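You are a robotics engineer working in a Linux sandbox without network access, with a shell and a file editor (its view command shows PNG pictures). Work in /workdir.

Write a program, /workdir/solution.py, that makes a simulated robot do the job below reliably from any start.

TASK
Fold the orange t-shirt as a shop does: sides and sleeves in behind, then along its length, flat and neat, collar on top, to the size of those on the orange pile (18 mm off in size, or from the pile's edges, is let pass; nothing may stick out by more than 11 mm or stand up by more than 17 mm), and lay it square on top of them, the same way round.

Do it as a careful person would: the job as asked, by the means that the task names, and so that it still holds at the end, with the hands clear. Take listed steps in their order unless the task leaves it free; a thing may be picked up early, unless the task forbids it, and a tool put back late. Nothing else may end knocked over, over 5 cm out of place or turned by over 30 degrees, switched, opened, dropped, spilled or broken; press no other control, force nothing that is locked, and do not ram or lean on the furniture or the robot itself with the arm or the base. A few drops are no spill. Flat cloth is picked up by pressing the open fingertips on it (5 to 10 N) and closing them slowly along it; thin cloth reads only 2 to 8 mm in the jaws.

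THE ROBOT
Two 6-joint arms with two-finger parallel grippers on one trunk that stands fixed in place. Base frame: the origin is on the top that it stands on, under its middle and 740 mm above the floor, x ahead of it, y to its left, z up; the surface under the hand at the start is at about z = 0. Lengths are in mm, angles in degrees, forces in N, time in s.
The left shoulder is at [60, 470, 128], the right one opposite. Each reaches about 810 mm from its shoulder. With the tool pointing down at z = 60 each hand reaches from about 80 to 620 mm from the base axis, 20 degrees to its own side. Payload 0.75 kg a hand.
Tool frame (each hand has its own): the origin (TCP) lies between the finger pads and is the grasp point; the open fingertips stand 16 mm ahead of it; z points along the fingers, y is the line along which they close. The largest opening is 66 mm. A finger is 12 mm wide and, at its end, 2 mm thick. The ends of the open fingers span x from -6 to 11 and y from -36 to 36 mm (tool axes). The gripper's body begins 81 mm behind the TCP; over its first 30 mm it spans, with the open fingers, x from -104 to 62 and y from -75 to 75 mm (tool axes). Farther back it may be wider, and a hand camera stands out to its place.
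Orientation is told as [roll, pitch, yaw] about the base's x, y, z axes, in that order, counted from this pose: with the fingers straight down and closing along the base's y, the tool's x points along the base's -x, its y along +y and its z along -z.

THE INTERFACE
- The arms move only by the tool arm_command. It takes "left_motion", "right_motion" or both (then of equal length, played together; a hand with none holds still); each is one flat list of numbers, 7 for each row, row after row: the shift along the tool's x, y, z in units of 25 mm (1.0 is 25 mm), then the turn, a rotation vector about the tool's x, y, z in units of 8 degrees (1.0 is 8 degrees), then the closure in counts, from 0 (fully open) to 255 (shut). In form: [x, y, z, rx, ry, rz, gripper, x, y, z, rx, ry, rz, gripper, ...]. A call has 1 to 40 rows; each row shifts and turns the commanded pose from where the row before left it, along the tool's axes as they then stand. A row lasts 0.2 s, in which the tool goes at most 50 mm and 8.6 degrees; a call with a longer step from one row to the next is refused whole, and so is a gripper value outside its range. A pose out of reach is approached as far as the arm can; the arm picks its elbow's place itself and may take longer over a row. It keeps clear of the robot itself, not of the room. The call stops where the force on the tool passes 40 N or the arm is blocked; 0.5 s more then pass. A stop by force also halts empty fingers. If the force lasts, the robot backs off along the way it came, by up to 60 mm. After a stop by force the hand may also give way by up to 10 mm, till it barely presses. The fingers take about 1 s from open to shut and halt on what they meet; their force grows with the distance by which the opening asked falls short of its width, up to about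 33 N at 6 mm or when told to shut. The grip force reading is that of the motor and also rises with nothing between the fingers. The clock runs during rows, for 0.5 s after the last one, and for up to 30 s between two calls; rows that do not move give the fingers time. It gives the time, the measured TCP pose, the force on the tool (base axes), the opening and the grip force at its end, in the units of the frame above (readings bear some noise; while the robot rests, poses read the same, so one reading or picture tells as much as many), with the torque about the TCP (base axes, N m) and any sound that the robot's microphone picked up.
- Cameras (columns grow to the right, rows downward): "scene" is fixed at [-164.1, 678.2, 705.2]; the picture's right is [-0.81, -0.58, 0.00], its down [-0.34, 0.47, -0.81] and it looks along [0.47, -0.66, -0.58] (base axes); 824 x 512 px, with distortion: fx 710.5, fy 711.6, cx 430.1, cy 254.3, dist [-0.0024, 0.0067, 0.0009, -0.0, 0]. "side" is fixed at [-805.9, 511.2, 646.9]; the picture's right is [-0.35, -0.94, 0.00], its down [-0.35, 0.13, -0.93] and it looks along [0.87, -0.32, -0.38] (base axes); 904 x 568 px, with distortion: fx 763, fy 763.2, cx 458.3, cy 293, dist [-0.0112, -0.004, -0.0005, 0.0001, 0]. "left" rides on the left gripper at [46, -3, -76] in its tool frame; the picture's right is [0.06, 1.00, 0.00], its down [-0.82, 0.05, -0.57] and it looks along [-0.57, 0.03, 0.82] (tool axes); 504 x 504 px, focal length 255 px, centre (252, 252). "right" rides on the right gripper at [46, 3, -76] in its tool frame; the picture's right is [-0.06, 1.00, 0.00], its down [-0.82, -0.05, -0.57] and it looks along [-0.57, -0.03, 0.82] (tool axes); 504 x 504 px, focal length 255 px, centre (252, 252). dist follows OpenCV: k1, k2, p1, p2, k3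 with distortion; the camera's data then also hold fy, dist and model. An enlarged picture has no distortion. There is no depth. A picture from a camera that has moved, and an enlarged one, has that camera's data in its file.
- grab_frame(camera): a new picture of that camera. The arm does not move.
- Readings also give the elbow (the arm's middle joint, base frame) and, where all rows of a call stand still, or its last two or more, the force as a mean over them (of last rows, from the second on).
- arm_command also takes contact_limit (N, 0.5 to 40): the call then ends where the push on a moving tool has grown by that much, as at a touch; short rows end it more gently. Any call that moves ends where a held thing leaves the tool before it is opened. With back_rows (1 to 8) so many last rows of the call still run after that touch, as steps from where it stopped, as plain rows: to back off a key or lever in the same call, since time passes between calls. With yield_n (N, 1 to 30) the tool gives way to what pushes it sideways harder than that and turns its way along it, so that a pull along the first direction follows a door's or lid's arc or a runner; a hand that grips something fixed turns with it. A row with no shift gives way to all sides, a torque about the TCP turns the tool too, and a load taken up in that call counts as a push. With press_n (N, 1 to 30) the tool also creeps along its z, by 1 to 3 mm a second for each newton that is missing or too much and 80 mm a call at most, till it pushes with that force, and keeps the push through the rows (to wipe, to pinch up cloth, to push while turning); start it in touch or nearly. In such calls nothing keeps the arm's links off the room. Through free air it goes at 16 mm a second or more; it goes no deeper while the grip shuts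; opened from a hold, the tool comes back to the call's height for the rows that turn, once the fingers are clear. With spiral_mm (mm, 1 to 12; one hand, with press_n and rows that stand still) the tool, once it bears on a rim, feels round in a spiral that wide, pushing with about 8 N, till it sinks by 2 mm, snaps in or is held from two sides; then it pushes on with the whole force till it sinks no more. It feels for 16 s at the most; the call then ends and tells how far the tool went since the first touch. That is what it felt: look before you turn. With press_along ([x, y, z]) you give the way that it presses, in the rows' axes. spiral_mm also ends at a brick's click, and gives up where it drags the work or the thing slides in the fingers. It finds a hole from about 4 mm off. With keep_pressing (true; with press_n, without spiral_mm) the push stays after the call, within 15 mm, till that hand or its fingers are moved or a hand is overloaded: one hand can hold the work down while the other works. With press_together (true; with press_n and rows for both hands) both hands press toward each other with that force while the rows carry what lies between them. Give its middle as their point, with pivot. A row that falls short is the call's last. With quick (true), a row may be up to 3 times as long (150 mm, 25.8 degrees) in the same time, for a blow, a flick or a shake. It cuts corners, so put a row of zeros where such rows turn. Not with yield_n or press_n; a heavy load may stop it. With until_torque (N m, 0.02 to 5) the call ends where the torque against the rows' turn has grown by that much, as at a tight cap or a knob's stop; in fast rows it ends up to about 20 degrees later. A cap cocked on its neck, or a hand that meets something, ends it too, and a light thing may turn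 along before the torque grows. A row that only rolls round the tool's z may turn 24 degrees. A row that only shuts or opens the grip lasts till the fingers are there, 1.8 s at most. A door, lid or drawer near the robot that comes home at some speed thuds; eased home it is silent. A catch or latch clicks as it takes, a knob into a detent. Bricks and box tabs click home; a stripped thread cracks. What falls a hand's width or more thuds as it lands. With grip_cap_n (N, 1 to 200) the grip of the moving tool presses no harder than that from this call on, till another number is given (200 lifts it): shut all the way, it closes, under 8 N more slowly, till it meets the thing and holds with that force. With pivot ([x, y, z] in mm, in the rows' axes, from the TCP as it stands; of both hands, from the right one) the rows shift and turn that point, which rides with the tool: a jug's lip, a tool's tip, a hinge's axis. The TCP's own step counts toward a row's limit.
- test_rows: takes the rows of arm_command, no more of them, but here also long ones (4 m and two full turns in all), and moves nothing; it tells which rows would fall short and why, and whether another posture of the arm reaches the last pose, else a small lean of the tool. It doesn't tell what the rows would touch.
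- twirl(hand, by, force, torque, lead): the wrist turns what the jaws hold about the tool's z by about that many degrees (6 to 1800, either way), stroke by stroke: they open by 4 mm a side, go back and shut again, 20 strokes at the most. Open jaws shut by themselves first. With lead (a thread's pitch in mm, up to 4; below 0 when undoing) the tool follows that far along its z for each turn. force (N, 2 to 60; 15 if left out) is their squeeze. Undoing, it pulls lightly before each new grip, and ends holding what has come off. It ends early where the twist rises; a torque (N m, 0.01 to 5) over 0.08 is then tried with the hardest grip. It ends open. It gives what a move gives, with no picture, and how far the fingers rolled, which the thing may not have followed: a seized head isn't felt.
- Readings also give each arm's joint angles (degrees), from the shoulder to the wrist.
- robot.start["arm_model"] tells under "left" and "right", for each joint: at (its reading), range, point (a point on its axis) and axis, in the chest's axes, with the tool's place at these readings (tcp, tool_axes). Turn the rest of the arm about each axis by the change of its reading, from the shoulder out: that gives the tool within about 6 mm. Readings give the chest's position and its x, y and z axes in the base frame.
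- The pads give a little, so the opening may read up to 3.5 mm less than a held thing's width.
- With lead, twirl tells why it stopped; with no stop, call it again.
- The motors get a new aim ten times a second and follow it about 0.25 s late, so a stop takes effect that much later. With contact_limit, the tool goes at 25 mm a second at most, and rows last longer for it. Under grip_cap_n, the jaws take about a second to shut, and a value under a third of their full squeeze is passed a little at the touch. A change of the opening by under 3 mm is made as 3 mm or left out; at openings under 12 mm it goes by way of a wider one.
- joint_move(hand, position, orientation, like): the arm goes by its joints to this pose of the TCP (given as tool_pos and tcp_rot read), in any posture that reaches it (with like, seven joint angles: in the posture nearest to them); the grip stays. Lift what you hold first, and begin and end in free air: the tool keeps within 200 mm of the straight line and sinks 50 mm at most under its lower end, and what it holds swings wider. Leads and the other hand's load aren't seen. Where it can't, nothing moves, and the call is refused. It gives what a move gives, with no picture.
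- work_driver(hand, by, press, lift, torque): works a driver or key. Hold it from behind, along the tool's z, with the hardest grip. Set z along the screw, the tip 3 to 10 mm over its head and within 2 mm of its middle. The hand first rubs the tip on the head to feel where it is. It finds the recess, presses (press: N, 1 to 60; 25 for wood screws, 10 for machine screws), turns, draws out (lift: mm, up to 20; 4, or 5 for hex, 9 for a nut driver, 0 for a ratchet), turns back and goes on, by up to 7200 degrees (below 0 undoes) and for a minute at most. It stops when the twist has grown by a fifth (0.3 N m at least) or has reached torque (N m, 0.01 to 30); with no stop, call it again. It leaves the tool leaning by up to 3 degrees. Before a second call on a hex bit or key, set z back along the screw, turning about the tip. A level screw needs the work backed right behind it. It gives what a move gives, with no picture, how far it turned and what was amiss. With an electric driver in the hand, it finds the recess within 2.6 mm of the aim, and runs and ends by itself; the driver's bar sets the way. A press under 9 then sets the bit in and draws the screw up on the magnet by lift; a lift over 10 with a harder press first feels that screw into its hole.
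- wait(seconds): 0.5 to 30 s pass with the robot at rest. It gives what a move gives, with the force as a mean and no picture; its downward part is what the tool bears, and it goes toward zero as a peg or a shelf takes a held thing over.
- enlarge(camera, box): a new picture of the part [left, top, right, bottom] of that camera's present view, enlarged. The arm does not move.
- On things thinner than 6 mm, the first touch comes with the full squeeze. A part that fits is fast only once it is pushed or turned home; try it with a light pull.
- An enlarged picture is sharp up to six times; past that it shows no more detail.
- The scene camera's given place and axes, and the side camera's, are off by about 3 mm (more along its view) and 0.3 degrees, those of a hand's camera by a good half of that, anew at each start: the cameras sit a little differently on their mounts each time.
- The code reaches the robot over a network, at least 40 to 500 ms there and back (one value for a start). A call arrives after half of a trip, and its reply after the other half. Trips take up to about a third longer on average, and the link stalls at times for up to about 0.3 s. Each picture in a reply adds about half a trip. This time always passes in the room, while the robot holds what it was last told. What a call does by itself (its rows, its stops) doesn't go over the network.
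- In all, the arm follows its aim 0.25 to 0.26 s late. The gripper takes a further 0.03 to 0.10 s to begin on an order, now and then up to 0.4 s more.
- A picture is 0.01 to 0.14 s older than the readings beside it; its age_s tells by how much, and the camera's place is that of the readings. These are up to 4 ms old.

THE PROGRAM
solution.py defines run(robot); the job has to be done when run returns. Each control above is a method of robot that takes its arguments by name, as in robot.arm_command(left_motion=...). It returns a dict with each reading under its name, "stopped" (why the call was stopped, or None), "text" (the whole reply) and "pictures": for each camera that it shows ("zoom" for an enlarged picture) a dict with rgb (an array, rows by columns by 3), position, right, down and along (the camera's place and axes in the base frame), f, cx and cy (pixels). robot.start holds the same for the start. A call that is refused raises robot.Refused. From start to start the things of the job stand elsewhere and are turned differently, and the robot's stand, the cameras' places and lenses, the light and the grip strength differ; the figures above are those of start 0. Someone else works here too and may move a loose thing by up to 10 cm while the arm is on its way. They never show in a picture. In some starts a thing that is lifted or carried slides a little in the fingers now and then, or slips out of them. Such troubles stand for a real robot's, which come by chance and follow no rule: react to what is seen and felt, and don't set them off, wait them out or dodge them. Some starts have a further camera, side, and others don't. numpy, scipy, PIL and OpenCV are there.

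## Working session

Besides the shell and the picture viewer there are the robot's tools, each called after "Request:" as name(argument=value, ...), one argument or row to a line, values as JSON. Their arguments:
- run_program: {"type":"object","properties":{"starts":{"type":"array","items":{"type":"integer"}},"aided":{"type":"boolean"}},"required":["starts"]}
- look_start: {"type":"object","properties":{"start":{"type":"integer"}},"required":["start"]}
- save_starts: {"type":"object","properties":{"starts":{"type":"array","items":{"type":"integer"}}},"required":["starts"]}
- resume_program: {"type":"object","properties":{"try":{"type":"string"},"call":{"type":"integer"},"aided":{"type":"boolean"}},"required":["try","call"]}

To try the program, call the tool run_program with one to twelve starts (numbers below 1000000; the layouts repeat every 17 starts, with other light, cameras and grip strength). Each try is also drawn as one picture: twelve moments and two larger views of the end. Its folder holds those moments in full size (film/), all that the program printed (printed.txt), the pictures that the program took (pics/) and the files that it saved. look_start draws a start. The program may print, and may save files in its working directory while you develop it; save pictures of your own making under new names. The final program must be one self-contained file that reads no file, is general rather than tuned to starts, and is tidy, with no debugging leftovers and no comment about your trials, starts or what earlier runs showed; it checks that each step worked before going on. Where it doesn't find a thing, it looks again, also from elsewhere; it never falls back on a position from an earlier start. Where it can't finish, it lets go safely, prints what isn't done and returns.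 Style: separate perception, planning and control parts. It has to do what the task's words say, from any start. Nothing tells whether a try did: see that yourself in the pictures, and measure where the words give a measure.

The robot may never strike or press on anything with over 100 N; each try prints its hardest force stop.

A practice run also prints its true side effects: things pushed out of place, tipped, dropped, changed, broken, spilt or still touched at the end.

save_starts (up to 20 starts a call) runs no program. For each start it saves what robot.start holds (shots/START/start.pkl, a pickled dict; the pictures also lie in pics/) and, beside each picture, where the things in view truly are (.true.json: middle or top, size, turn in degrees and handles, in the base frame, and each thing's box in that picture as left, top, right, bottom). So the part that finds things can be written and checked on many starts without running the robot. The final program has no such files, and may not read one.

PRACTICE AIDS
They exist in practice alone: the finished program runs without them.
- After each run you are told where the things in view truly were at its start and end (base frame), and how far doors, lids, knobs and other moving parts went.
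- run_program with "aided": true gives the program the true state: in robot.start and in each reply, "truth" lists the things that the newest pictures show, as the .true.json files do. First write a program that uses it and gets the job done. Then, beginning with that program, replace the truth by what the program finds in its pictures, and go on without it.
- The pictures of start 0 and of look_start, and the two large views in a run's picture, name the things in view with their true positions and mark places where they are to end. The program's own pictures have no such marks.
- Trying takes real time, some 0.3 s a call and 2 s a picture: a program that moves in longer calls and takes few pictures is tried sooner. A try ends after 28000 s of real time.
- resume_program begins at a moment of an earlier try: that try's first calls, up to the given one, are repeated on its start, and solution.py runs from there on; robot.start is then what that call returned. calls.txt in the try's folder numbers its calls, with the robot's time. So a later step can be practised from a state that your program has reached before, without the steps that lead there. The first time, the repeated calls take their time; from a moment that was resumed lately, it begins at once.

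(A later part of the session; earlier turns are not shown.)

```bash
cd /workdir; cat src/30_map.py src/35_pile.py src/40_shirt.py src/45_folded.py
```

```text
# =============================================================================
# Perception: the cloth from above
# =============================================================================

TABLE_GRID = Grid((-250.0, -700.0), (850.0, 700.0), 2.0)
# The part of a hand camera's picture that the open fingers leave free.
CLEAR_OF_FINGERS = np.array([(2, 2), (501, 2), (501, 218), (337, 184), (324, 228), (398, 450), (398, 501),
                             (96, 501), (96, 450), (181, 222), (174, 189), (2, 228)], np.int32)
HAND_WINDOW = cv2.fillPoly(np.zeros((504, 504), np.uint8), [CLEAR_OF_FINGERS], 1)


class TopView:
    """Several views merged on a horizontal plane: where there is cloth, and what it looks like."""

    def __init__(self, views, grid=TABLE_GRID, z=3.0, pile=None):
        self.grid, self.pile = grid, pile
        points = at_height(grid.points(), z)
        self.rgb = np.zeros(grid.shape + (3,), np.uint8)
        self.detail, cloth, bare = np.zeros((3,) + grid.shape, np.float32)
        self.seen = np.zeros(grid.shape, bool)
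        for view in views:
            orange, usable = is_orange(view.rgb), usable_pixels(view, pile)
            pixels = view.project(points).astype(np.float32)
            layers = np.dstack([orange & usable, ~orange & ~is_dark(view.rgb) & usable, usable]).astype(np.float32)
            is_cloth, is_bare, is_seen = np.moveaxis(cv2.remap(layers, pixels, None, cv2.INTER_LINEAR), -1, 0)
            sight = view.position - points
            detail = view.focal[0] * sight[..., 2] ** 2 / norm(sight) ** 3 * (is_seen > 0.5)
            detail *= np.where(is_cloth + is_bare > 0.5, 1.0, 0.3)
            cloth += is_cloth * detail ** 2
            bare += is_bare * detail ** 2
            better = detail > self.detail
            self.rgb[better] = cv2.remap(view.rgb, pixels, None, cv2.INTER_LINEAR)[better]
            self.detail[better] = detail[better]
        self.seen = self.detail > 0
        self.orange = cloth > 1.5 * bare
        self.cloth = ndimage.binary_fill_holes(grid.morph(self.orange, cv2.MORPH_CLOSE, 3))
        self.mask = largest_patch(self.cloth)

    def shows_cloth(self, area=8000.0):
        return self.mask.sum() * self.grid.step ** 2 > area

    def places(self):
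        return self.grid.points()[self.mask][::150]

    def unseen_rim(self):
        """The places next to the cloth that no view shows, but for those that the pile hides."""
        places = self.grid.points()[self.grid.morph(self.mask, cv2.MORPH_DILATE, 8) & ~self.seen & ~self.mask]
        return places[(depth_inside(self.pile.corners(45.0), places) < 0) & (norm(places) > 70.0)]


def usable_pixels(view, pile):
    """The pixels of a view that neither the fingers nor the pile fill."""
    usable = HAND_WINDOW.copy() if view.name in HANDS and view.whole else np.ones(view.rgb.shape[:2], np.uint8)
    if pile is not None:
        solid = np.concatenate([at_height(pile.corners(14), z) for z in (0.0, 44.0)])
        if ((solid - view.position) @ view.axes[:, 2] > 20).all():
            cv2.fillConvexPoly(usable, cv2.convexHull(view.project(solid).astype(np.int32)), 0)
    return usable > 0


def largest_patch(mask):
    labels, count = ndimage.label(mask)
    return labels == 1 + np.bincount(labels.ravel())[1:].argmax() if count else mask


def find_table(views):
    """The table top as a convex, anticlockwise polygon: what has the colour of the ground before the robot."""
    grid = Grid((-350.0, -850.0), (1000.0, 850.0), 6.0)
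    x, y = np.moveaxis(grid.points(), -1, 0)
    before_robot = (x > 80) & (x < 450) & (np.abs(y) < 350)
    votes, seen = np.zeros(grid.shape), np.zeros(grid.shape)
    for view in views:
        rgb = view.top_down(cv2.GaussianBlur(view.rgb, (0, 0), 1.2), grid, 0.0)
        free = HAND_WINDOW & ~cv2.dilate(is_orange(view.rgb).astype(np.uint8), np.ones((7, 7), np.uint8))
        free = view.top_down(free * 255, grid, 0.0) > 250
        sample = free & before_robot & ~is_dark(rgb)
        if sample.sum() > 500:
            shade = np.log(rgb + 4.0).mean(-1)
            tint = np.log(rgb + 4.0) - shade[..., None]
            votes += free & (norm(tint - np.median(tint[sample], 0)) < 0.045) & (np.abs(shade - np.median(shade[sample])) < 0.55)
            seen += free
    top = largest_patch(grid.morph(votes > 0.55 * seen, cv2.MORPH_OPEN, 20))
    hull = cv2.convexHull(grid.points()[top].astype(np.float32))
    return cv2.approxPolyDP(hull, 10.0, True)[:, 0].astype(float)


# =============================================================================
# Perception: the print and the pile
# =============================================================================

PACKET_LENGTH, PACKET_WIDTH = PILE_SIZE = np.array([244.0, 215.0])      # a folded shirt, as on the pile
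PILE_HEIGHT, LOADED_HEIGHT = 42.0, 62.0      # of the pile without and with the new shirt
DISC_RADIUS = 47.0                           # the print: a pale disc with a dark eye ...
TEXT_BELOW_DISC, TEXT_SIZE = 80.0, (26.0, 150.0)   # ... and a line of text on the side away from the collar


def find_disc(rgb, grid):
    """Where a top-down picture shows the printed disc most clearly: its middle and a score up to 1."""
    orange, value = is_orange(rgb), rgb.max(-1).astype(np.float32)
    if not orange.any():
        return None, 0.0
    pale = ~orange & (value > 0.8 * np.median(value[orange]))
    reach = int((DISC_RADIUS + 18) / grid.step)
    radius = norm(np.stack(np.mgrid[-reach:reach + 1, -reach:reach + 1], -1)) * grid.step

    def share(mask, inner, outer):
        ring = ((radius >= inner) & (radius < outer)).astype(np.float32)
        return cv2.filter2D(mask.astype(np.float32), -1, ring / ring.sum(), borderType=cv2.BORDER_CONSTANT)

    score = (share(pale, 20, DISC_RADIUS) * share(orange, DISC_RADIUS, DISC_RADIUS + 16)
             * (0.3 + 0.7 * share(~pale, 0, 12)))
    best = np.unravel_index(score.argmax(), grid.shape)
    return grid.to_table(best[::-1]), float(score[best])


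def print_direction(rgb, grid, disc):
    """The unit vector from the text to the disc, which points at the collar, and how clear the text is."""
    orange = is_orange(rgb)
    pale = (~orange & (rgb.max(-1) > 0.8 * np.median(rgb.max(-1)[orange]))).astype(np.float32)
    angles = np.arange(0.0, 360.0, 1.0)
    ahead = heading(angles)[:, None, None]

    def band(mask, first, last):
        down = np.arange(first, last + 1, 3.0)[:, None, None]
        across = np.linspace(-0.5, 0.5, 40)[:, None] * TEXT_SIZE[1]
        return grid.sample(mask, disc - down * ahead + across * left_of(ahead)).mean((1, 2))

    near, far = TEXT_BELOW_DISC - TEXT_SIZE[0] / 2, TEXT_BELOW_DISC + TEXT_SIZE[0] / 2
    score = band(pale, near, far) * band(orange, near - 14, near - 2) * (0.5 + 0.5 * band(orange, far + 2, far + 8))
    score = ndimage.gaussian_filter1d(score, 2.0, mode="wrap")
    return heading(angles[score.argmax()]), float(score.max())


@dataclass
class Print(Box):
    """The print on a shirt that lies face up: the middle of its disc, the way to the collar, and its height."""
    height: float = 0.0


def sharpest(views, point, count=5):
    """The views that show most detail at this point, the best first."""
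    def detail(view):
        sight = point - view.position
        return view.shows(point) * view.focal[0] * sight[2] ** 2 / norm(sight) ** 3

    return sorted(views, key=detail, reverse=True)[:count]


def find_print(views, near, height):
    """The print near a place and at about this height, from the rays of all views that show it; None if none does."""
    grid = Grid(near - 190.0, near + 190.0, 1.5)
    sightings = []
    for view in views:
        disc, score = find_disc(view.top_down(view.rgb, grid, height), grid)
        if score > 0.55:
            sight = at_height(disc, height) - view.position
            sightings.append((view, unit(sight), view.focal[0] * sight[2] ** 2 / norm(sight) ** 3))
    if not sightings:
        return None
    seen, rays, weights = (list(part) for part in zip(*sightings))
    rays, weights, origins = np.array(rays), np.array(weights) ** 2, np.array([view.position for view in seen])
    across_ray = np.eye(3) - rays[:, :, None] * rays[:, None]
    trust, prior = weights / weights.max(), np.diag([0.0, 0.0, 0.01])
    for _ in range(6):
        middle = np.linalg.solve(np.einsum("n,nij->ij", trust, across_ray) + prior,
                                 np.einsum("n,nij,nj->i", trust, across_ray, origins) + prior[2] * height)
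        miss = norm(np.einsum("nij,nj->ni", across_ray, middle - origins))
        trust = weights / weights.max() / (1 + (miss / 3.0) ** 2)
    grid = Grid(middle[:2] - 135.0, middle[:2] + 135.0, 1.5)
    directions = [print_direction(seen[k].top_down(seen[k].rgb, grid, middle[2]), grid, middle[:2]) for k in np.argsort(-trust)[:5]]
    ahead = unit(sum(direction * score ** 2 for direction, score in directions))
    return Print(middle[:2], ahead, 2 * DISC_RADIUS, 2 * DISC_RADIUS, middle[2])


def measure_pile(views, mark):
    """The outline of the folded shirt that bears this print; None if its edges aren't seen."""
    views = sharpest(views, at_height(mark.centre, mark.height), 7)
    slants = np.array([edge_lines(view, mark)[1:, 1] for view in views])
    if np.isnan(slants).all():
        return None
    frame = replace(mark, ahead=heading(bearing(mark.ahead) + 0.6 * np.nanmedian(slants)))
    reaches = np.fmin.reduce([edge_lines(view, frame)[:, 0] for view in views]).reshape(2, 2)
    offsets = (reaches - PILE_SIZE[:, None] / 2) * [1, -1]
    if np.isnan(offsets).all(1).any():
        return None
    return Box(frame.point(*np.nanmean(offsets, 1)), frame.ahead, *reaches.sum(1))


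def edge_lines(view, mark):
    """The cloth's edges ahead of, behind, left and right of a print: how far out, and how slanted."""
    grid = Grid(mark.centre - 200.0, mark.centre + 200.0, 1.0)
    rgb = view.top_down(view.rgb, grid, mark.height - 10.0)
    usable = view.top_down(usable_pixels(view, None) * np.uint8(255), grid, mark.height - 10.0) > 250
    orange = is_orange(rgb)
    bare = ~orange & (rgb.max(-1) > 42) & usable
    out, aside = np.arange(175.0, 80.0, -1.0), np.linspace(-75.0, 75.0, 31)
    lines = np.full((4, 2), np.nan)
    for line, way in zip(lines, (mark.ahead, -mark.ahead, left_of(mark.ahead), -left_of(mark.ahead))):
        spots = mark.centre + out[:, None, None] * way + aside[:, None] * left_of(way)
        edge = (grid.sample(orange, spots) > 0.5).argmax(0)
        clear = (edge > 5) & (grid.sample(bare, spots)[edge - 5, np.arange(len(aside))] > 0.5)
        if clear.sum() > 15:
            line[:] = np.percentile(out[edge[clear]], 90), -np.degrees(np.polyfit(aside[clear], out[edge[clear]], 1)[0])
    return lines


def cloth_in_view(views):
    """The places that any cloth covers, and the middles of the two clearest printed discs on it."""
    grid = Grid((-250.0, -750.0), (900.0, 750.0), 3.0)
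    top = TopView(views, grid, 30.0)
    cloth, discs = grid.morph(top.cloth, cv2.MORPH_OPEN, 12), []
    rgb = top.rgb * grid.morph(cloth, cv2.MORPH_DILATE, 20)[..., None]
    for _ in range(2):
        disc, score = find_disc(rgb, grid)
        if score > 0.2:
            discs.append(disc)
            rgb[norm(grid.points() - disc) < 110.0] = 0
    return grid.points()[cloth], discs


def find_pile(views):
    """The printed patch of cloth that has the size and the height of the pile, and its print; None if there is none."""
    best = 45.0, None
    for disc in cloth_in_view(views)[1]:
        mark = find_print(views, disc, PILE_HEIGHT)
        outline = mark and measure_pile(views, mark)
        if outline:
            misfit = np.nan_to_num(np.abs([outline.length, outline.width] - PILE_SIZE), nan=12.0).sum() + abs(mark.height - PILE_HEIGHT)
            if misfit < best[0]:
                best = misfit, (replace(outline, length=PACKET_LENGTH, width=PACKET_WIDTH), mark)
    return best[1]


def overhangs(views, pile):
    """How far cloth stands out over the pile's front, rear, left and right edges, as (edge, place along it) arrays.

    Returns the distances, the places on the edges, and the edges' outward directions.
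    """
    outward = np.array([pile.ahead, -pile.ahead, left_of(pile.ahead), -left_of(pile.ahead)])
    halves = np.repeat(PILE_SIZE / 2, 2)
    aside = np.linspace(-1.0, 1.0, 21) * (halves[::-1, None] - 6.0)
    places = pile.centre + (halves[:, None] * outward)[:, None] + aside[..., None] * left_of(outward)[:, None]
    out = np.arange(-25.0, 70.0)
    points = at_height(places[:, :, None] + out[:, None] * outward[:, None, None], PILE_HEIGHT + 6.0)
    free = np.zeros(points.shape[:-1], bool)
    for view in views:
        bare = usable_pixels(view, None) & ~ndimage.binary_fill_holes(is_orange(view.rgb)) & ~is_dark(view.rgb)
        column, row = np.moveaxis(view.project(points), -1, 0)
        free |= ndimage.map_coordinates(bare.astype(np.float32), [row, column], order=1) > 0.5
    solid = ndimage.binary_opening(~free, np.ones((1, 1, 5), bool))
    return np.where(solid, out + 1.0, out[0]).max(-1), places, outward


# =============================================================================
# Perception: the shirt's shape
# =============================================================================

# One half of the flat shirt, as (along, across) from its middle; `along` runs towards the collar.
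HEM_CORNER, ARMPIT, CUFF = np.array([-242.0, 168.0]), np.array([34.0, 168.0]), np.array([24.0, 207.0])
SLEEVE_TIP, SHOULDER_END, NECK_POINT = np.array([116.0, 265.0]), np.array([194.0, 149.0]), np.array([242.0, 56.0])
HALF_PATTERN = np.array([HEM_CORNER, ARMPIT, CUFF, SLEEVE_TIP, SHOULDER_END, NECK_POINT, (231.0, 32.0), (227.0, 10.0)])
DISC_ALONG = 115.0
SHIRT_LENGTH = NECK_POINT[0] - HEM_CORNER[0]


def both_halves(half):
    """A closed, anticlockwise polygon from its left half, given from the hem up."""
    return np.vstack([half * [1, -1], half[::-1]])


def mirrored(point, side):
    return np.asarray(point) * [1, side]


class Outline:
    """Evenly spaced points round an anticlockwise polygon, with their outward normals."""
    STEP = 4.0

    def __init__(self, polygon):
        ring = np.vstack([polygon, polygon[:1]])
        self.points = resample(ring, max(int(norm(np.diff(ring, axis=0)).sum() / self.STEP), 12))[:-1]
        self.normals = -left_of(unit(np.roll(self.points, -2, 0) - np.roll(self.points, 2, 0)))

    @classmethod
    def of(cls, top, mask=None):
        """The outline of the cloth in a top view; `real` tells where its edge was seen."""
        mask = top.mask if mask is None else mask
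        contour = max(cv2.findContours(mask.astype(np.uint8), cv2.RETR_EXTERNAL, cv2.CHAIN_APPROX_NONE)[0], key=len)
        polygon = ndimage.gaussian_filter1d(top.grid.to_table(contour[:, 0]), 1.0, axis=0, mode="wrap")
        outline = cls(polygon if cv2.contourArea(polygon.astype(np.float32), True) > 0 else polygon[::-1])
        outline.points += outline.normals * top.grid.step / 2
        outline.real = top.grid.sample(top.seen, outline.points + 7 * outline.normals) > 0.5
        return outline

    def sharpness(self, reach=24.0):
        """By how many degrees the outline turns round each point, and the direction in which that corner points."""
        steps = int(reach / self.STEP)
        before = unit(self.points - np.roll(self.points, steps, 0))
        after = unit(np.roll(self.points, -steps, 0) - self.points)
        return wrap(bearing(after) - bearing(before)), -left_of(unit(before + after))


PATTERN_POLYGON = both_halves(HALF_PATTERN)
PATTERN = Outline(PATTERN_POLYGON)
_along, _across = PATTERN.points.T
PARTS = {"whole": np.ones(len(_along), bool), "collar": (_along > SHOULDER_END[0]) & (np.abs(_across) < 130)}
for _side in (1, -1):
    PARTS["half", _side] = _side * _across > -NECK_POINT[1] - 5
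    PARTS["shoulder", _side] = PARTS["half", _side] & (_along > CUFF[0] - 1)


class PatternMatcher:
    """Lays the pattern of the flat shirt, or a part of it, on an outline."""

    def __init__(self, top):
        self.outline = Outline.of(top)
        self.points, self.normals = self.outline.points[self.outline.real], self.outline.normals[self.outline.real]
        self.tree = cKDTree(np.hstack([self.points, 22.0 * self.normals]))

    def nearest(self, frame, part):
        """For the pattern's points: their places, the outline's like points, and how far off these are."""
        places, normals = frame.point(*PATTERN.points[part].T), PATTERN.normals[part] @ frame.axes()
        distance, index = self.tree.query(np.hstack([places, 22.0 * normals]))
        return places, index, distance

    def support(self, frame, part, tolerance=9.0):
        """The share of a part of the pattern that the outline follows."""
        return np.mean(self.nearest(frame, PARTS[part])[2] < tolerance)

    def refine(self, frame, part):
        for scale in (14, 10, 8, 6, 5, 5):
            places, index, distance = self.nearest(frame, PARTS[part])
            weight = 1 / (1 + (distance / scale) ** 2)
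            normals, lever = self.normals[index], left_of(places - frame.centre) / 200.0
            slopes = np.column_stack([normals, np.sum(normals * lever, 1)]) * weight[:, None]
            misses = np.sum((self.points[index] - places) * normals, 1) * weight
            step = np.linalg.solve(slopes.T @ slopes + 0.05 * np.eye(3), slopes.T @ misses)
            frame = shirt_frame(frame.centre + step[:2], bearing(frame.ahead) + np.degrees(step[2] / 200.0))
        return frame

    def guesses(self, part, count=10):
        """Places of the pattern that many pairs of like edges vote for."""
        model, facing = PATTERN.points[PARTS[part]][::2], bearing(PATTERN.normals[PARTS[part]][::2])
        middle = model.mean(0)
        grid = Grid(self.points.min(0) - 300, self.points.max(0) + 300, 8.0)
        peaks = []
        for angle in np.arange(0.0, 360.0, 4.0):
            axes = shirt_frame(np.zeros(2), angle).axes()
            seen, known = np.nonzero(np.abs(wrap(bearing(self.normals)[:, None] - facing - angle)) < 14)
            column, row = np.round(grid.to_pixels(self.points[seen] - (model[known] - middle) @ axes)).astype(int).T
            keep = (np.minimum(row, column) >= 0) & (row < grid.shape[0]) & (column < grid.shape[1])
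            votes = np.bincount(row[keep] * grid.shape[1] + column[keep], minlength=np.prod(grid.shape))
            votes = cv2.GaussianBlur(votes.reshape(grid.shape).astype(np.float32), (0, 0), 0.9)
            best = np.unravel_index(votes.argmax(), grid.shape)
            peaks.append((votes[best], shirt_frame(grid.to_table(best[::-1]) - middle @ axes, angle)))
        chosen = []
        for _, frame in sorted(peaks, key=lambda peak: -peak[0]):
            if all(frame.ahead @ other.ahead < 0.985 for other in chosen):
                chosen.append(frame)
        return chosen[:count]

    def fit(self, part):
        """The place of the shirt that suits a part of its pattern best."""
        frames = [self.refine(frame, part) for frame in self.guesses(part)]
        return max(frames, key=lambda frame: self.support(frame, part) + 0.5 * self.support(frame, "whole"))

    def sleeve_tip(self, frame, side):
        """The end of a sleeve on the outline, whether it lies flat or crumpled; None if it is missing."""
        offsets = frame.local(self.points) * [1, side] - SLEEVE_TIP
        near = (norm(offsets) < 125.0) & (offsets[:, 0] > -75.0)
        if not near.any():
            return None
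        return self.points[near][(offsets[near] @ [0.1, 1.0] - 0.2 * norm(offsets[near])).argmax()]


def shirt_frame(centre, angle):
    return Box(centre, heading(angle), SHIRT_LENGTH, 2 * HEM_CORNER[1])


def fingers_fit(top, wanted, closing, opening, reach=45.0):
    """The place nearest to the wanted one where both open fingertips come down on the cloth."""
    depth = ndimage.distance_transform_edt(top.mask) * top.grid.step - top.grid.step / 2
    offsets = np.mgrid[-reach:reach + 1:1.5, -reach:reach + 1:1.5].reshape(2, -1).T
    along = heading(closing)
    ends = np.array([way * opening / 2 * along + aside * left_of(along) for way in (1, -1) for aside in (-5.0, 5.0)])
    inside = top.grid.sample(depth, wanted + offsets[:, None] + ends).min(1)
    return at_height(wanted + offsets[(norm(offsets) + 12.0 * np.maximum(2.5 - inside, 0)).argmin()], 0.0)


def find_collar(matcher):
    """The shirt's frame as its collar or a shoulder shows it, and whether the collar lies flat; None in a heap."""
    needs = {"collar": (8.0, 0.85), ("shoulder", 1): (10.0, 0.78), ("shoulder", -1): (10.0, 0.78)}
    best = 0.0, None, False
    for anchor in PARTS:
        frame = matcher.fit(anchor)
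        own = {part: matcher.refine(frame, part) for part in needs}
        flat = [part for part, (tolerance, share) in needs.items() if matcher.support(own[part], part, tolerance) > share]
        if flat:
            frame = own[flat[0]]
            score = matcher.support(frame, "whole", 16.0) + 0.1 * len(flat)
            if score > best[0] and np.mean(depth_inside(frame.corners(110.0), matcher.points) > 0) > 0.97:
                best = score, frame, "collar" in flat
    return best[1:]


def find_hems(outline):
    """Frames for the straight edges between two square corners that could be the hem, the likeliest first."""
    points, count = outline.points, len(outline.points)
    sharp = outline.sharpness(32.0)[0]
    corners = np.nonzero((sharp > 48.0) & (sharp == ndimage.maximum_filter1d(sharp, 13, mode="wrap")))[0]
    found = []
    for first, last in itertools.permutations(corners, 2):
        width = norm(points[last] - points[first])
        if 255.0 < width < 352.0:
            ahead = left_of(unit(points[last] - points[first]))
            frame = Box((points[first] + points[last]) / 2 - HEM_CORNER[0] * ahead, ahead, SHIRT_LENGTH, width)
            between = (first + np.arange((last - first) % count)) % count
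            edge = frame.local(points[between])[:, 0] - HEM_CORNER[0]
            sides = np.array([points[(first - 28) % count] - points[first], points[(last + 28) % count] - points[last]])
            slant = np.abs(wrap(bearing(sides) - bearing(ahead))).max()
            if (np.abs(edge).max() < 26.0 and slant < 30.0 and frame.local(points)[:, 0].max() > 45.0
                    and outline.real[between].mean() > 0.8):
                found.append((np.abs(edge).mean() + slant / 3 + abs(width - 2 * HEM_CORNER[1]) / 6, frame))
    return [frame for _, frame in sorted(found, key=lambda option: option[0])]


def face_up(top, frame, presumed):
    """Whether the print shows where it would on a shirt that lies so with its front up; as presumed if none shows."""
    value = top.rgb.max(-1)
    at_a_fold = top.grid.morph(top.mask, cv2.MORPH_CLOSE, 56) & (value > 1.05 * np.median(value[top.mask]))
    offset = frame.local(top.grid.points()) - [DISC_ALONG, 0.0]
    on_disc = norm(offset) < DISC_RADIUS + 25
    on_text = (np.abs(offset + [TEXT_BELOW_DISC, 0.0]) < np.array(TEXT_SIZE) / 2 + 14).all(-1)
    printed = ~top.orange & (top.grid.morph(top.mask, cv2.MORPH_ERODE, 5) | (at_a_fold & on_disc))
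    whole, in_place, text = (np.sum(printed & part) * top.grid.step ** 2 for part in (True, on_disc | on_text, on_text))
    return presumed if whole < 200 else bool(text > 300 and in_place > 0.7 * whole)


def print_offset(top, frame):
    """How far the printed disc is from where it belongs in a frame, in the frame's axes; None if it isn't seen whole."""
    near = norm(top.grid.points() - frame.point(DISC_ALONG, 0.0)) < 130.0
    disc, score = find_disc(top.rgb * near[..., None], top.grid)
    return frame.local(disc) - [DISC_ALONG, 0.0] if score > 0.5 else None


BODY = both_halves(np.array([(-195.0, 138.0), (165.0, 138.0), (222.0, 62.0), (205.0, 30.0)]))


def find_flat(top, hem):
    """The frame of a shirt whose whole body lies spread, face up, from this hem on; None if it doesn't."""
    offset = print_offset(top, hem)
    if offset is None or abs(offset[0]) > 50.0 or abs(offset[1]) > 45.0 or hem.width < 300.0:
        return None
    disc = hem.point(DISC_ALONG + offset[0], offset[1])
    ahead = unit(disc - hem.point(HEM_CORNER[0], 0.0))
    frame = shirt_frame(disc - DISC_ALONG * ahead, bearing(ahead))
    bare = top.grid.fill(frame.point(*BODY.T)) & top.seen & ~top.mask
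    beyond = top.mask & ~top.grid.morph(top.grid.fill(frame.point(*PATTERN_POLYGON.T)), cv2.MORPH_DILATE, 36)
    trace("flat", offset, bare.sum() * 4, beyond.sum() * 4)
    return frame if (bare | beyond).sum() * top.grid.step ** 2 < 500 else None


class Sighting:
    """What a top view shows of the unfolded shirt: frames for its collar end and its hem, where these are found."""

    def __init__(self, top, presumed_up=False):
        self.top, self.matcher = top, PatternMatcher(top)
        self.collar, collar_flat = find_collar(self.matcher)
        hems = [hem for hem in find_hems(self.matcher.outline)
                if self.collar is None or (np.abs(hem.offset_from(self.collar)) < [90.0, 35.0]).all()]
        self.hem = hems[0] if hems else None
        self.flat = self.hem and find_flat(top, self.hem)
        self.face_up = any(face_up(top, frame, presumed_up and not collar_flat) for frame in (self.flat, self.hem, self.collar) if frame)


# =============================================================================
# Perception: the shirt while it is being folded
# =============================================================================

# With both sides folded in, the strip is so wide at its waist. It narrows towards the collar,
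# since the shoulders open out a little while they hang free in the last fold.
STRIP_WIDTH, TAPER = 202.0, 0.022


def half_width(along):
    return STRIP_WIDTH / 2 - TAPER * along


def straight_edge(top, frame, side):
    """The line that the outline follows along one side of a frame: offset, slope, and how far it strays; None if unseen."""
    if not top.shows_cloth():
        return None
    outline = Outline.of(top)
    along, across = (frame.local(outline.points) * [1, side]).T
    on_edge = outline.real & (side * outline.normals @ left_of(frame.ahead) > 0.7) & (along > -215) & (along < 190) & (across > 30)
    if on_edge.sum() < 50:
        return None
    along, across, weight = along[on_edge], across[on_edge], np.ones(on_edge.sum())
    for _ in range(5):
        slope, offset = np.polyfit(along, across, 1, w=weight)
        misses = across - offset - slope * along
        weight = 1 / np.sqrt(1 + (misses / 3.0) ** 2)
    return offset, slope, np.percentile(np.abs(misses), 97)


def cloth_ends(top, frame, across):
    """How far along a frame the cloth begins and ends, at this distance from its middle line."""
    along = np.arange(-320.0, 321.0)
    covered = top.grid.sample(top.mask, frame.point(along[:, None], across + np.linspace(-10.0, 10.0, 5))).mean(1) > 0.5
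    return along[covered][[0, -1]] if covered.any() else np.zeros(2)


def centred(top, strip):
    """The strip, slid along till it ends at the cloth's neck points, with the length that the cloth has."""
    hem, neck = np.mean([cloth_ends(top, strip, side * NECK_POINT[1]) for side in (1, -1)], 0) + [0.0, 3.0]
    return replace(strip, centre=strip.point(neck - NECK_POINT[0], 0.0), length=neck - hem)


def is_regular(top, strip, strays):
    """Whether a strip with such uneven creases is straight enough, has its full length and has the print in its middle."""
    disc = print_offset(top, strip)
    trace("regular", strip.length, strip.width, strays, disc)
    return disc is not None and norm(disc) < V['disc_tol'] and strays < V['stray_tol'] and abs(strip.length - SHIRT_LENGTH) < V['length_tol']


def measure_half_folded(top, expected, side):
    """The strip that begins at the crease of a shirt with one side folded in; None if that fold is amiss."""
    crease = straight_edge(top, expected, side)
    if crease is None:
        return None
    offset, slope, strays = crease
    angle = bearing(expected.ahead) + side * np.degrees(np.arctan(slope + TAPER))
    strip = centred(top, Box(expected.point(0.0, side * (offset - STRIP_WIDTH / 2)), heading(angle), SHIRT_LENGTH, STRIP_WIDTH))
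    hem, shoulder = cloth_ends(top, strip, -side * STRIP_WIDTH / 2)
    trace("half", offset, np.degrees(slope), hem, shoulder)
    return strip if is_regular(top, strip, strays) and shoulder - hem > 395.0 else None


def measure_strip(top, expected):
    """The strip that is left with both sides folded in; None if it isn't straight, even and of the right size."""
    edges = [straight_edge(top, expected, side) for side in (1, -1)]
    if None in edges:
        return None
    (left, left_slope, left_strays), (right, right_slope, right_strays) = edges
    angle = bearing(expected.ahead) + np.degrees(np.arctan((left_slope - right_slope) / 2))
    strip = centred(top, Box(expected.point(0.0, (left - right) / 2), heading(angle), SHIRT_LENGTH, left + right))
    ends = np.array([HEM_CORNER[0], SHOULDER_END[0]])
    misfit = strip.width + (left_slope + right_slope) * ends - 2 * half_width(ends)
    trace("strip", strip.width + (left_slope + right_slope) * ends, misfit)
    return strip if is_regular(top, strip, max(left_strays, right_strays)) and np.abs(misfit).max() < V['width_tol'] else None
```

```bash
cd /workdir; cat src/50_armplan.py src/52_routes.py
```

```text
# =============================================================================
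# Planning: arm motions
# =============================================================================

# Spheres (x, y, z, radius) that cover a hand, in its tool frame.
HAND_SPHERES = np.array([(0, 0, -50, 32), (0, 50, -98, 30), (0, -50, -98, 30), (-74, 0, -112, 33),
                         (32, 0, -100, 30), (0, 0, -145, 45), (0, 0, -200, 45)], float)
ARM_RADII = np.r_[HAND_SPHERES[:, 3], [42.0] * 4]
# Spheres that cover the camera post between the arms and the arms' feet.
STAND_SPHERES = np.array([(0, 0, 10, 52), (0, 0, 70, 45)] + [(-0.2 * (z - 70), 0, z, 30) for z in range(120, 760, 40)]
                         + [(60, side * 470, z, radius) for side in (1, -1) for z, radius in ((-30, 115), (80, 75), (160, 55))],
                         float)
AWKWARD, IMPOSSIBLE = 200.0, 1e4             # the costs of a path near the arms' limits, and of one beyond them
TILT_STEP = 7.5
TILTS = TILT_STEP * np.stack(np.mgrid[-18:19, -18:19], -1)


def hand_spheres(tcp, axes):
    return tcp[..., None, :] + HAND_SPHERES[:, :3] @ np.swapaxes(axes, -1, -2)


def sphere_gap(centres, radii, other_centres, other_radii):
    gaps = norm(centres[..., :, None, :] - other_centres[..., None, :, :]) - radii[:, None] - other_radii
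    return gaps.min((-1, -2))


def clearance(tcp, axes, pile=None):
    """The gap between a hand's body and the table, the robot's stand or the pile."""
    centres, radii = hand_spheres(tcp, axes), HAND_SPHERES[:, 3]
    gap = np.minimum(sphere_gap(centres, radii, STAND_SPHERES[:, :3], STAND_SPHERES[:, 3]), (centres[..., 2] - radii)[..., 1:].min(-1))
    if pile is not None:
        beside, above = np.maximum(-depth_inside(pile.corners(), centres), 0.0), np.maximum(centres[..., 2] - PILE_HEIGHT, 0.0)
        gap = np.minimum(gap, (np.hypot(beside, above) - radii).min(-1) + 4.0)
    return gap


def arm_spheres(hand, tcp, axes):
    """The middles of the spheres that cover a hand and its forearm."""
    elbow, wrist = arm_points(hand, inverse(hand, tcp, axes))[:2]
    forearm = wrist[..., None, :] + np.array([[0.2], [0.45], [0.7], [0.95]]) * (elbow - wrist)[..., None, :]
    return np.concatenate([hand_spheres(tcp, axes), forearm], -2)


def arms_gap(first, second):
    return sphere_gap(first, ARM_RADII, second, ARM_RADII)


def leaned(tilt, spin):
    """Tool axes: turned by `spin` about the vertical, then the fingers swung towards the `tilt` vector."""
    tilt = np.asarray(tilt, float)
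    swing = from_rotvec(at_height(-left_of(tilt), 0.0).reshape(-1, 3)).reshape(tilt.shape[:-1] + (3, 3))
    return swing @ turn(2, spin) @ TOOL_DOWN


def tilt_and_spin(axes):
    pointing = axes[:, 2]
    tilt = unit(pointing[:2]) * np.degrees(np.arccos(np.clip(-pointing[2], -1, 1)))
    return tilt, bearing(-(TOOL_DOWN @ leaned(tilt, 0.0).T @ axes)[:2, 0])


@dataclass
class Path:
    """Tool poses, close enough together to be joined by straight steps."""
    tcp: np.ndarray
    axes: np.ndarray

    def __add__(self, other):
        return Path(np.concatenate([self.tcp, other.tcp]), np.concatenate([self.axes, other.axes]))

    def at(self, index):
        """The poses at fractional indices."""
        low = np.clip(np.floor(index).astype(int), 0, len(self.tcp) - 2)
        part = (index - low)[:, None]
        twist = to_rotvec(np.swapaxes(self.axes[low], 1, 2) @ self.axes[low + 1])
        return Path(self.tcp[low] * (1 - part) + self.tcp[low + 1] * part, self.axes[low] @ from_rotvec(twist * part))

    def stretched(self, count):
        return self.at(np.linspace(0, len(self.tcp) - 1, count))

    def effort(self, speed, turning):
        """The rows that each step takes at these limits."""
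        twist = to_rotvec(np.swapaxes(self.axes[:-1], 1, 2) @ self.axes[1:])
        return np.maximum(norm(np.diff(self.tcp, axis=0)) / speed, norm(twist) / turning)


def straight_path(*poses):
    return Path(np.array([pose[0] for pose in poses]), np.array([pose[1] for pose in poses]))


def wrist_reach(joints):
    """How far the wrist is out from the shoulder's upright axis."""
    return (UPPER_ARM * np.sin(np.radians(joints[..., 1] + ARM_KINK))
            + FOREARM * np.sin(np.radians(joints[..., 1] + joints[..., 2])))


def free_path(hand, start, goal, floor=70.0):
    """A move through the air by the joints, raised where it would dip or graze the stand."""
    share = np.linspace(0.0, 1.0, 31)[:, None]
    first, last = inverse(hand, *start), inverse(hand, *goal)
    lowest = min(floor, start[0][2], goal[0][2]) - 2.0
    wanted = min(15.0, clearance(*start) - 1, clearance(*goal) - 1)
    best = None
    for draw_in in (0.0, 10.0, 20.0, 30.0, 45.0):
        joints = first + (last - first) * share + np.sin(np.pi * share) * [0, -draw_in, 0.4 * draw_in, 0, 0, 0]
        path = Path(*forward(hand, joints))
        slack = min(path.tcp[:, 2].min() - lowest, clearance(path.tcp, path.axes).min() - wanted,
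                    wrist_reach(joints).min() - 60.0)
        if best is None or slack > best[0]:
            best = slack, path
        if slack >= 0:
            break
    return best[1]


def carry_path(hand, tips, spins, first_tilt, pile, wish=np.zeros(2), partner=None):
    """Tool poses that put the fingertips along `tips`, leaning no more than reach and room demand.

    Returns the path and its cost, which is above IMPOSSIBLE where some pose can't be had.
    """
    count = len(tips)
    spins = np.broadcast_to(spins, (count,))
    axes = leaned(TILTS, 0.0) @ (TOOL_DOWN @ turn(2, spins) @ TOOL_DOWN)[:, None, None]
    tcp = tips[:, None, None] - TIP * axes[..., 2]
    slack = joint_slack(inverse(hand, tcp, axes))
    wish = np.broadcast_to(wish, (count, 2))
    cost = (norm(TILTS - wish[:, None, None]) / 45.0) ** 2 + 0.02 * np.maximum(10 - slack, 0) ** 2 + IMPOSSIBLE * (slack < 0)
    able = slack >= 0
    gap = np.zeros(slack.shape)
    gap[able] = clearance(tcp[able], axes[able], pile)
    if partner is not None:
        others = arm_spheres(OTHER[hand], partner.tcp, partner.axes)[np.nonzero(able)[0]]
        gap[able] = np.minimum(gap[able], arms_gap(arm_spheres(hand, tcp[able], axes[able]), others) - 10)
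    cost += 0.02 * np.maximum(18 - gap, 0) ** 2 + IMPOSSIBLE * (gap < 0)
    cost[0] = 100.0 * norm(TILTS - first_tilt) ** 2
    cost[0] -= cost[0].min()
    near = np.mgrid[-2:3, -2:3]
    penalty = 0.12 * (near ** 2).sum(0) ** 1.5
    for k in range(1, count):
        cost[k] += ndimage.grey_erosion(cost[k - 1], structure=-penalty, mode="constant", cval=1e9)
    cell = np.array(np.unravel_index(cost[-1].argmin(), TILTS.shape[:2]))
    total, chosen = cost[-1].min(), [TILTS[tuple(cell)]]
    for k in range(count - 2, -1, -1):
        around = np.pad(cost[k], 2, constant_values=1e9)[cell[0]:cell[0] + 5, cell[1]:cell[1] + 5] + penalty
        cell = cell + np.unravel_index(around.argmin(), (5, 5)) - 2
        chosen.append(TILTS[tuple(cell)])
    tilts = ndimage.gaussian_filter1d(np.array(chosen[::-1]), 1.0, axis=0, mode="nearest")
    tilts[0] = first_tilt
    axes = leaned(tilts, spins)
    return Path(tips - TIP * axes[..., 2], axes), total


def pinch_cost(hand, point, spin, lean, pile=None):
    """The cost of pinching so. Both fingertips must touch, so the hand can only lean across the line of closing."""
    axes = leaned(heading(spin) * lean[..., None], spin)
    tcp = point - TIP * axes[..., 2]
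    joints = inverse(hand, tcp, axes)
    slack = np.minimum(joint_slack(joints), joint_slack(inverse(hand, tcp + 50 * UP, axes)))
    gap = np.zeros(slack.shape)
    gap[slack > 0] = clearance(tcp[slack > 0], np.broadcast_to(axes, tcp.shape + (3,))[slack > 0], pile)
    cost = ((lean / 25.0) ** 2 + (joints[..., 5] / 120.0) ** 2
            + 0.02 * np.maximum(10 - slack, 0) ** 2 + 0.01 * np.maximum(18 - gap, 0) ** 2)
    return np.where(gap < 4, np.inf, cost)


@dataclass
class Pinch:
    """A place to pinch, and the bearing along which the fingers should close, give or take `leeway`."""
    point: np.ndarray
    closing: float
    leeway: float = 60.0

    def options(self, hand, pile, most=40):
        """Ways to set both fingertips down there, as arrays of costs, tilts and spins: one set for each way round the hand."""
        off, lean = (part.ravel() for part in np.meshgrid(
            np.linspace(-self.leeway, self.leeway, 2 * int(np.ceil(self.leeway / 7.5)) + 1), np.arange(-60.0, 61.0, TILT_STEP / 2)))
        if self.point[2] < PILE_HEIGHT and depth_inside(pile.corners(), self.point) > -28.0:
            return []
        sets = []
        for flip in (0.0, 180.0):
            spin = wrap(self.closing - 90.0 + off + flip)
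            cost = pinch_cost(hand, self.point, spin, lean, pile) + (off / min(self.leeway, 30.0)) ** 2
            best = np.argsort(cost)[:min(np.isfinite(cost).sum(), most)]
            if len(best):
                sets.append((cost[best], heading(spin[best]) * lean[best, None], spin[best]))
        return sorted(sets, key=lambda option: option[0][0])

    def cost(self, hand, pile):
        return min([costs[0] for costs, _, _ in self.options(hand, pile)], default=np.inf)


def pinch_pairs(pinches, pile):
    """Postures in which both hands make their pinches clear of each other, as (cost, tilt and spin by hand), the best first."""
    pairs = []
    for sets in itertools.product(*(pinches[hand].options(hand, pile, 80) for hand in HANDS)):
        spheres = []
        for hand, (_, tilts, spins) in zip(HANDS, sets):
            axes = leaned(tilts, spins)
            spheres.append(arm_spheres(hand, pinches[hand].point - TIP * axes[..., 2], axes))
        gap = arms_gap(spheres[0][:, None], spheres[1])
        cost = sets[0][0][:, None] + sets[1][0] + 0.02 * np.maximum(32.0 - gap, 0) ** 2 + IMPOSSIBLE * (gap < 13.0)
        best = np.unravel_index(cost.argmin(), cost.shape)
        pairs.append((cost.min(), {hand: (tilts[k], spins[k]) for hand, (_, tilts, spins), k in zip(HANDS, sets, best)}))
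    return sorted(pairs, key=lambda option: option[0])


def plan_carry(routes, postures, turns, pile):
    """Paths for one or both hands along their fingertip routes, and the cost of them.

    `postures` gives each hand's first tilt and spin; `turns` is how far the cloth has turned at each point.
    Hands that are close together point their fingers at each other, which keeps their bodies apart.
    """
    best = None, np.inf
    for order in itertools.permutations(routes):
        paths, total, partner = {}, 0.0, None
        for hand in order:
            (tilt, spin), found = postures[hand], (None, np.inf)
            across = (routes.get(OTHER[hand], routes[hand]) - routes[hand])[:, :2]
            inward = unit(across) * np.maximum(210.0 - norm(across), 0)[:, None] / 4.5
            for share in (1.0, 0.5, 0.0):
                twist = (1 - share) * np.abs(turns).max()
                if share == 1.0 or (twist > 0 and found[1] > AWKWARD):
                    path, effort = carry_path(hand, routes[hand], spin + share * turns, tilt, pile, inward, partner)
                    found = min(found, (path, twist + effort), key=lambda option: option[1])
            partner = paths[hand] = found[0]
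            total += found[1]
        if total < best[1]:
            best = paths, total
        if best[1] < AWKWARD / 2:
            break
    return best


def plan_pinch_and_carry(pinches, routes, turns, pile):
    """The same from two pinches that are still to be made."""
    best = None, np.inf
    for cost, postures in pinch_pairs(pinches, pile):
        if cost < min(best[1], AWKWARD) and best[1] > AWKWARD / 5:
            paths, effort = plan_carry(routes, postures, turns, pile)
            best = min(best, (paths, cost + effort), key=lambda option: option[1])
    return best


class Lookouts:
    """A stock of arm postures from which a hand's camera looks down on the table."""

    def __init__(self, calibration):
        self.stock = {}
        random = np.random.default_rng(0)
        for hand in HANDS:
            joints = random.uniform([-72, -28, 26, -60, 25, -160], [72, 55, 140, 60, 118, 160], (120000, 6))
            _, wrist, tcp, axes = arm_points(hand, joints)
            keep = ((tcp[:, 0] > 120) & (tcp[:, 0] < 520) & (tcp[:, 2] > 170) & (axes[:, 2, 2] < -0.4)
                    & (SIDE[hand] * tcp[:, 1] > 120) & (SIDE[hand] * tcp[:, 1] < 460) & (SIDE[hand] * wrist[:, 1] > 120)
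                    & (wrist_reach(joints) > 140))
            joints, tcp, axes = joints[keep][:7000], tcp[keep][:7000], axes[keep][:7000]
            keep = clearance(tcp, axes) > 40
            self.stock[hand] = (joints[keep],) + calibration.camera_on_tool(hand, tcp[keep], axes[keep])

    def quality(self, hand, points):
        """How well each posture sees each point: 0 is not at all, 1 is from straight above."""
        _, position, axes = self.stock[hand]
        sight = points - position[:, None]
        local = sight @ axes
        pixels = np.clip(local[..., :2] / np.maximum(local[..., 2:], 1.0) * 255.0 + 252.0, 0, 503).astype(int)
        window = cv2.erode(HAND_WINDOW, np.ones((13, 13), np.uint8))
        distance = norm(sight)
        return window[pixels[..., 1], pixels[..., 0]] * (0.5 - 0.5 * sight[..., 2] / distance) * (1 - distance / 5000)

    def choose(self, hand, points, seen, now, avoid=()):
        """The posture that adds most to what is `seen` of the points, and what is seen with it."""
        joints, quality = self.stock[hand][0], self.quality(hand, points)
        gain = np.maximum(quality, seen).mean(1) + 0.15 * quality.mean(1) - 1.5e-4 * np.abs(joints - now).max(1)
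        for other in avoid:
            gain -= 0.3 * np.exp(-(norm((joints - other) * [1.5, 1.5, 1, 1.5, 1, 0.5]) / 50.0) ** 2)
        best = gain.argmax()
        return joints[best], np.maximum(quality[best], seen)


# =============================================================================
# Planning: where to hold the shirt, and the fingertips' routes
# =============================================================================

SIDE_ALLOWANCE = 7.0                         # a fold comes to lie so far outside the pinches that made it
WAIST_ALLOWANCE = 30.0                       # the same for the thick fold across the strip
TAUT = 4.0                                   # each hand draws so much outward to keep the cloth between them straight


@dataclass(frozen=True)
class Touch:
    """How the fingers pinch cloth up and let it go."""
    opening: float = 33.0
    force: float = 10.0
    rows: int = 4                            # the time that they take to shut
    height: float = 12.0                     # at which they let go ...
    release: float = 36.0                    # ... by opening so far ...
    stroke: float = 0.0                      # ... and drawing on by so much, which smooths the edge


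@dataclass(frozen=True, eq=False)
class Hold:
    """Two places in the pattern by which the shirt is taken up, and how it is laid down from them."""
    grips: np.ndarray
    way: np.ndarray                          # the direction in which the hands draw it out
    depth: float                             # how far it hangs down
    closing: float                           # the fingers close along this bearing in the pattern ...
    leeway: float                            # ... give or take so much
    touch: Touch = Touch()
    run_up: float = 60.0                     # how far its lower end is drawn along the table
    speed: float = 45.0


def pair(along, across):
    return np.array([(along, across), (along, -across)])


def on_crease(along, side):
    return np.array([along, side * (half_width(along) - SIDE_ALLOWANCE)])


BY_SLEEVES = Hold(pair(111.0, 236.0), np.array([1.0, 0.0]), 353.0, 0.0, 75.0)
BY_HEM = Hold(pair(-221.0, 153.0), np.array([-1.0, 0.0]), 463.0, 0.0, 30.0, Touch(height=7.0, release=20.0, stroke=35.0))
BY_SIDE = {side: Hold(np.array([on_crease(203.0, side), on_crease(-230.0, side)]), np.array([0.0, side]), SLEEVE_TIP[1] + 100.0,
                      90.0, 15.0, Touch(height=14.0, release=30.0), 45.0, 40.0) for side in (1, -1)}
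BY_WAIST = Hold(pair(3.0, STRIP_WIDTH / 2 - 28.0), np.array([-1.0, 0.0]), 247.0, 0.0, 15.0,
                Touch(opening=66.0, force=12.0, rows=7, height=22.0, release=30.0), 40.0, 36.0)
FLAP_DEPTH = SLEEVE_TIP[1] - 100.0


@dataclass
class Grasp:
    """Where a hold's grips lie on the table, and the bearing along which the fingers close there."""
    hold: Hold
    points: np.ndarray
    closing: float
    face_up: bool                            # how the shirt should lie after it is laid by this grasp

    def pinches(self, hand):
        """The pinches for both hands, when `hand` takes the first grip."""
        return {who: Pinch(point, self.closing, self.hold.leeway) for who, point in zip((hand, OTHER[hand]), self.points)}

    def tips(self, hand):
        return dict(zip((hand, OTHER[hand]), self.points))

    def turned_over(self):
        return replace(self, points=self.points[::-1], face_up=not self.face_up)


def grasp_at(top, hold, frame, places, face_up=True):
    closing = bearing(frame.ahead) + hold.closing
    return Grasp(hold, np.array([fingers_fit(top, place, closing, hold.touch.opening) for place in places]), closing, face_up)


def tip_pinch(top, place, pointing):
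    closing = bearing(pointing) + 90.0
    return Pinch(fingers_fit(top, place - 14.0 * pointing, closing, Touch.opening), closing, 90.0)


def corner_pinches(top):
    """Pinches at the corners of a heap, each with a score for how well its corner stands out."""
    outline = Outline.of(top)
    sharp, pointing = outline.sharpness()
    score = 0.5 * sharp + norm(outline.points - outline.points.mean(0)) - 1000 * ~outline.real
    return [(score[k], tip_pinch(top, outline.points[k], pointing[k]))
            for k in np.nonzero(score == ndimage.maximum_filter1d(score, 15, mode="wrap"))[0]]


def tail_pinch(top, held):
    """The pinch at the end of the cloth that is farthest from where it is held."""
    outline = Outline.of(top)
    sharp, pointing = outline.sharpness()
    k = (norm(outline.points - held[:2]) + 0.15 * sharp - 1000 * ~outline.real).argmax()
    return tip_pinch(top, outline.points[k], pointing[k])


def spreading_grasps(seen):
    """The grasps that bring the shirt nearer to lying flat with its front up."""
    grasps = []
    if seen.hem:
        along, across = BY_HEM.grips[0]
        hem = grasp_at(seen.top, BY_HEM, seen.hem, seen.hem.point(*pair(along, across + seen.hem.width / 2 - HEM_CORNER[1]).T),
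                       seen.face_up)
        grasps.append(hem if seen.face_up else hem.turned_over())
    tips = [seen.matcher.sleeve_tip(seen.collar, side) for side in (1, -1)] if seen.collar else [None]
    if all(tip is not None for tip in tips):
        inward = (BY_SLEEVES.grips - pair(*SLEEVE_TIP)) @ seen.collar.axes()
        sleeves = grasp_at(seen.top, BY_SLEEVES, seen.collar, tips + inward, seen.face_up)
        grasps += [sleeves, sleeves.turned_over()]
    return grasps


def side_grasp(top, strip, side):
    """The grasp along the crease that is still to be made on this side of a strip."""
    hem, shoulder = (cloth_ends(top, strip, on_crease(along, side)[1])[end] for end, along in enumerate((HEM_CORNER[0], SHOULDER_END[0])))
    return grasp_at(top, BY_SIDE[side], strip, [strip.point(*on_crease(along, side)) for along in (shoulder - 17.0, hem + 12.0)])


def waist_grasp(top, strip):
    return grasp_at(top, BY_WAIST, strip, strip.point(*(BY_WAIST.grips + pair(0.0, (strip.width - STRIP_WIDTH) / 2)).T))


def laying_routes(tips, ends, way, depth, run_up, floor=0.0, peel=None, lift=14, descent=10):
    """Routes that lift the cloth till it hangs free, then draw it along `way` while they lower it to `ends`.

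    With `peel` the hands first rise to the full height while they go along that vector.
    Returns the routes, and how far the line between the hands has turned at each of their points.
    """
    hands, way = list(tips), at_height(way, 0.0)
    first, last = np.array([tips[hand] for hand in hands]), np.array([ends[hand] for hand in hands])
    start, end = first.mean(0), last.mean(0)
    first_arm, last_arm = first[0] - start, last[0] - end
    top = at_height(end - way * (depth + run_up), floor + depth + 30.0)
    share = np.linspace(0.0, 1.0, lift + 1)
    if peel is None:
        rising = start + (top - start) * np.column_stack([share, share, np.sin(share * np.pi / 2)])
        turning = ease(share * 1.15)
    else:
        peeled = at_height(start[:2] + peel, depth)
        rising = np.vstack([np.linspace(start, peeled, lift // 2 + 1),
                            peeled + (top - peeled) * np.column_stack([share, share, ease(2.5 * share)])[2::2]])
        turning = np.r_[np.zeros(lift // 2 + 1), ease(share[2::2])]
    middle = np.vstack([rising, np.linspace(top, end, descent + 1)[1:]])
    facing = SIDE[hands[0]] * 90.0
    turn_by = (wrap(bearing(last_arm) - facing) - wrap(bearing(first_arm) - facing)) * (len(hands) - 1)
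    turns = np.r_[turning, np.ones(descent)] * turn_by
    settled = ease(np.arange(len(middle)) / 5.0)
    length = norm(first_arm[:2]) + settled * (norm(last_arm[:2]) - norm(first_arm[:2]))
    arms = at_height(heading(bearing(first_arm) + turns) * length[:, None], first_arm[2] + settled * (last_arm[2] - first_arm[2]))
    return {hand: middle + sign * arms for hand, sign in zip(hands, (1, -1))}, turns


def tucking_routes(tips, way, height, count=8):
    """Routes that lift a crease till the flap beyond it hangs free, and lay it back with the flap underneath."""
    middle, routes = np.mean(list(tips.values()), 0), {}
    for hand, tip in tips.items():
        taut = tip + TAUT * unit(tip - middle)
        top = taut + at_height(-way * V['tuck_in'], V['tuck_up'])
        routes[hand] = np.vstack([np.linspace(tip, top, count + 1), np.linspace(top, at_height(taut, height), count + 1)[1:]])
    return routes
```

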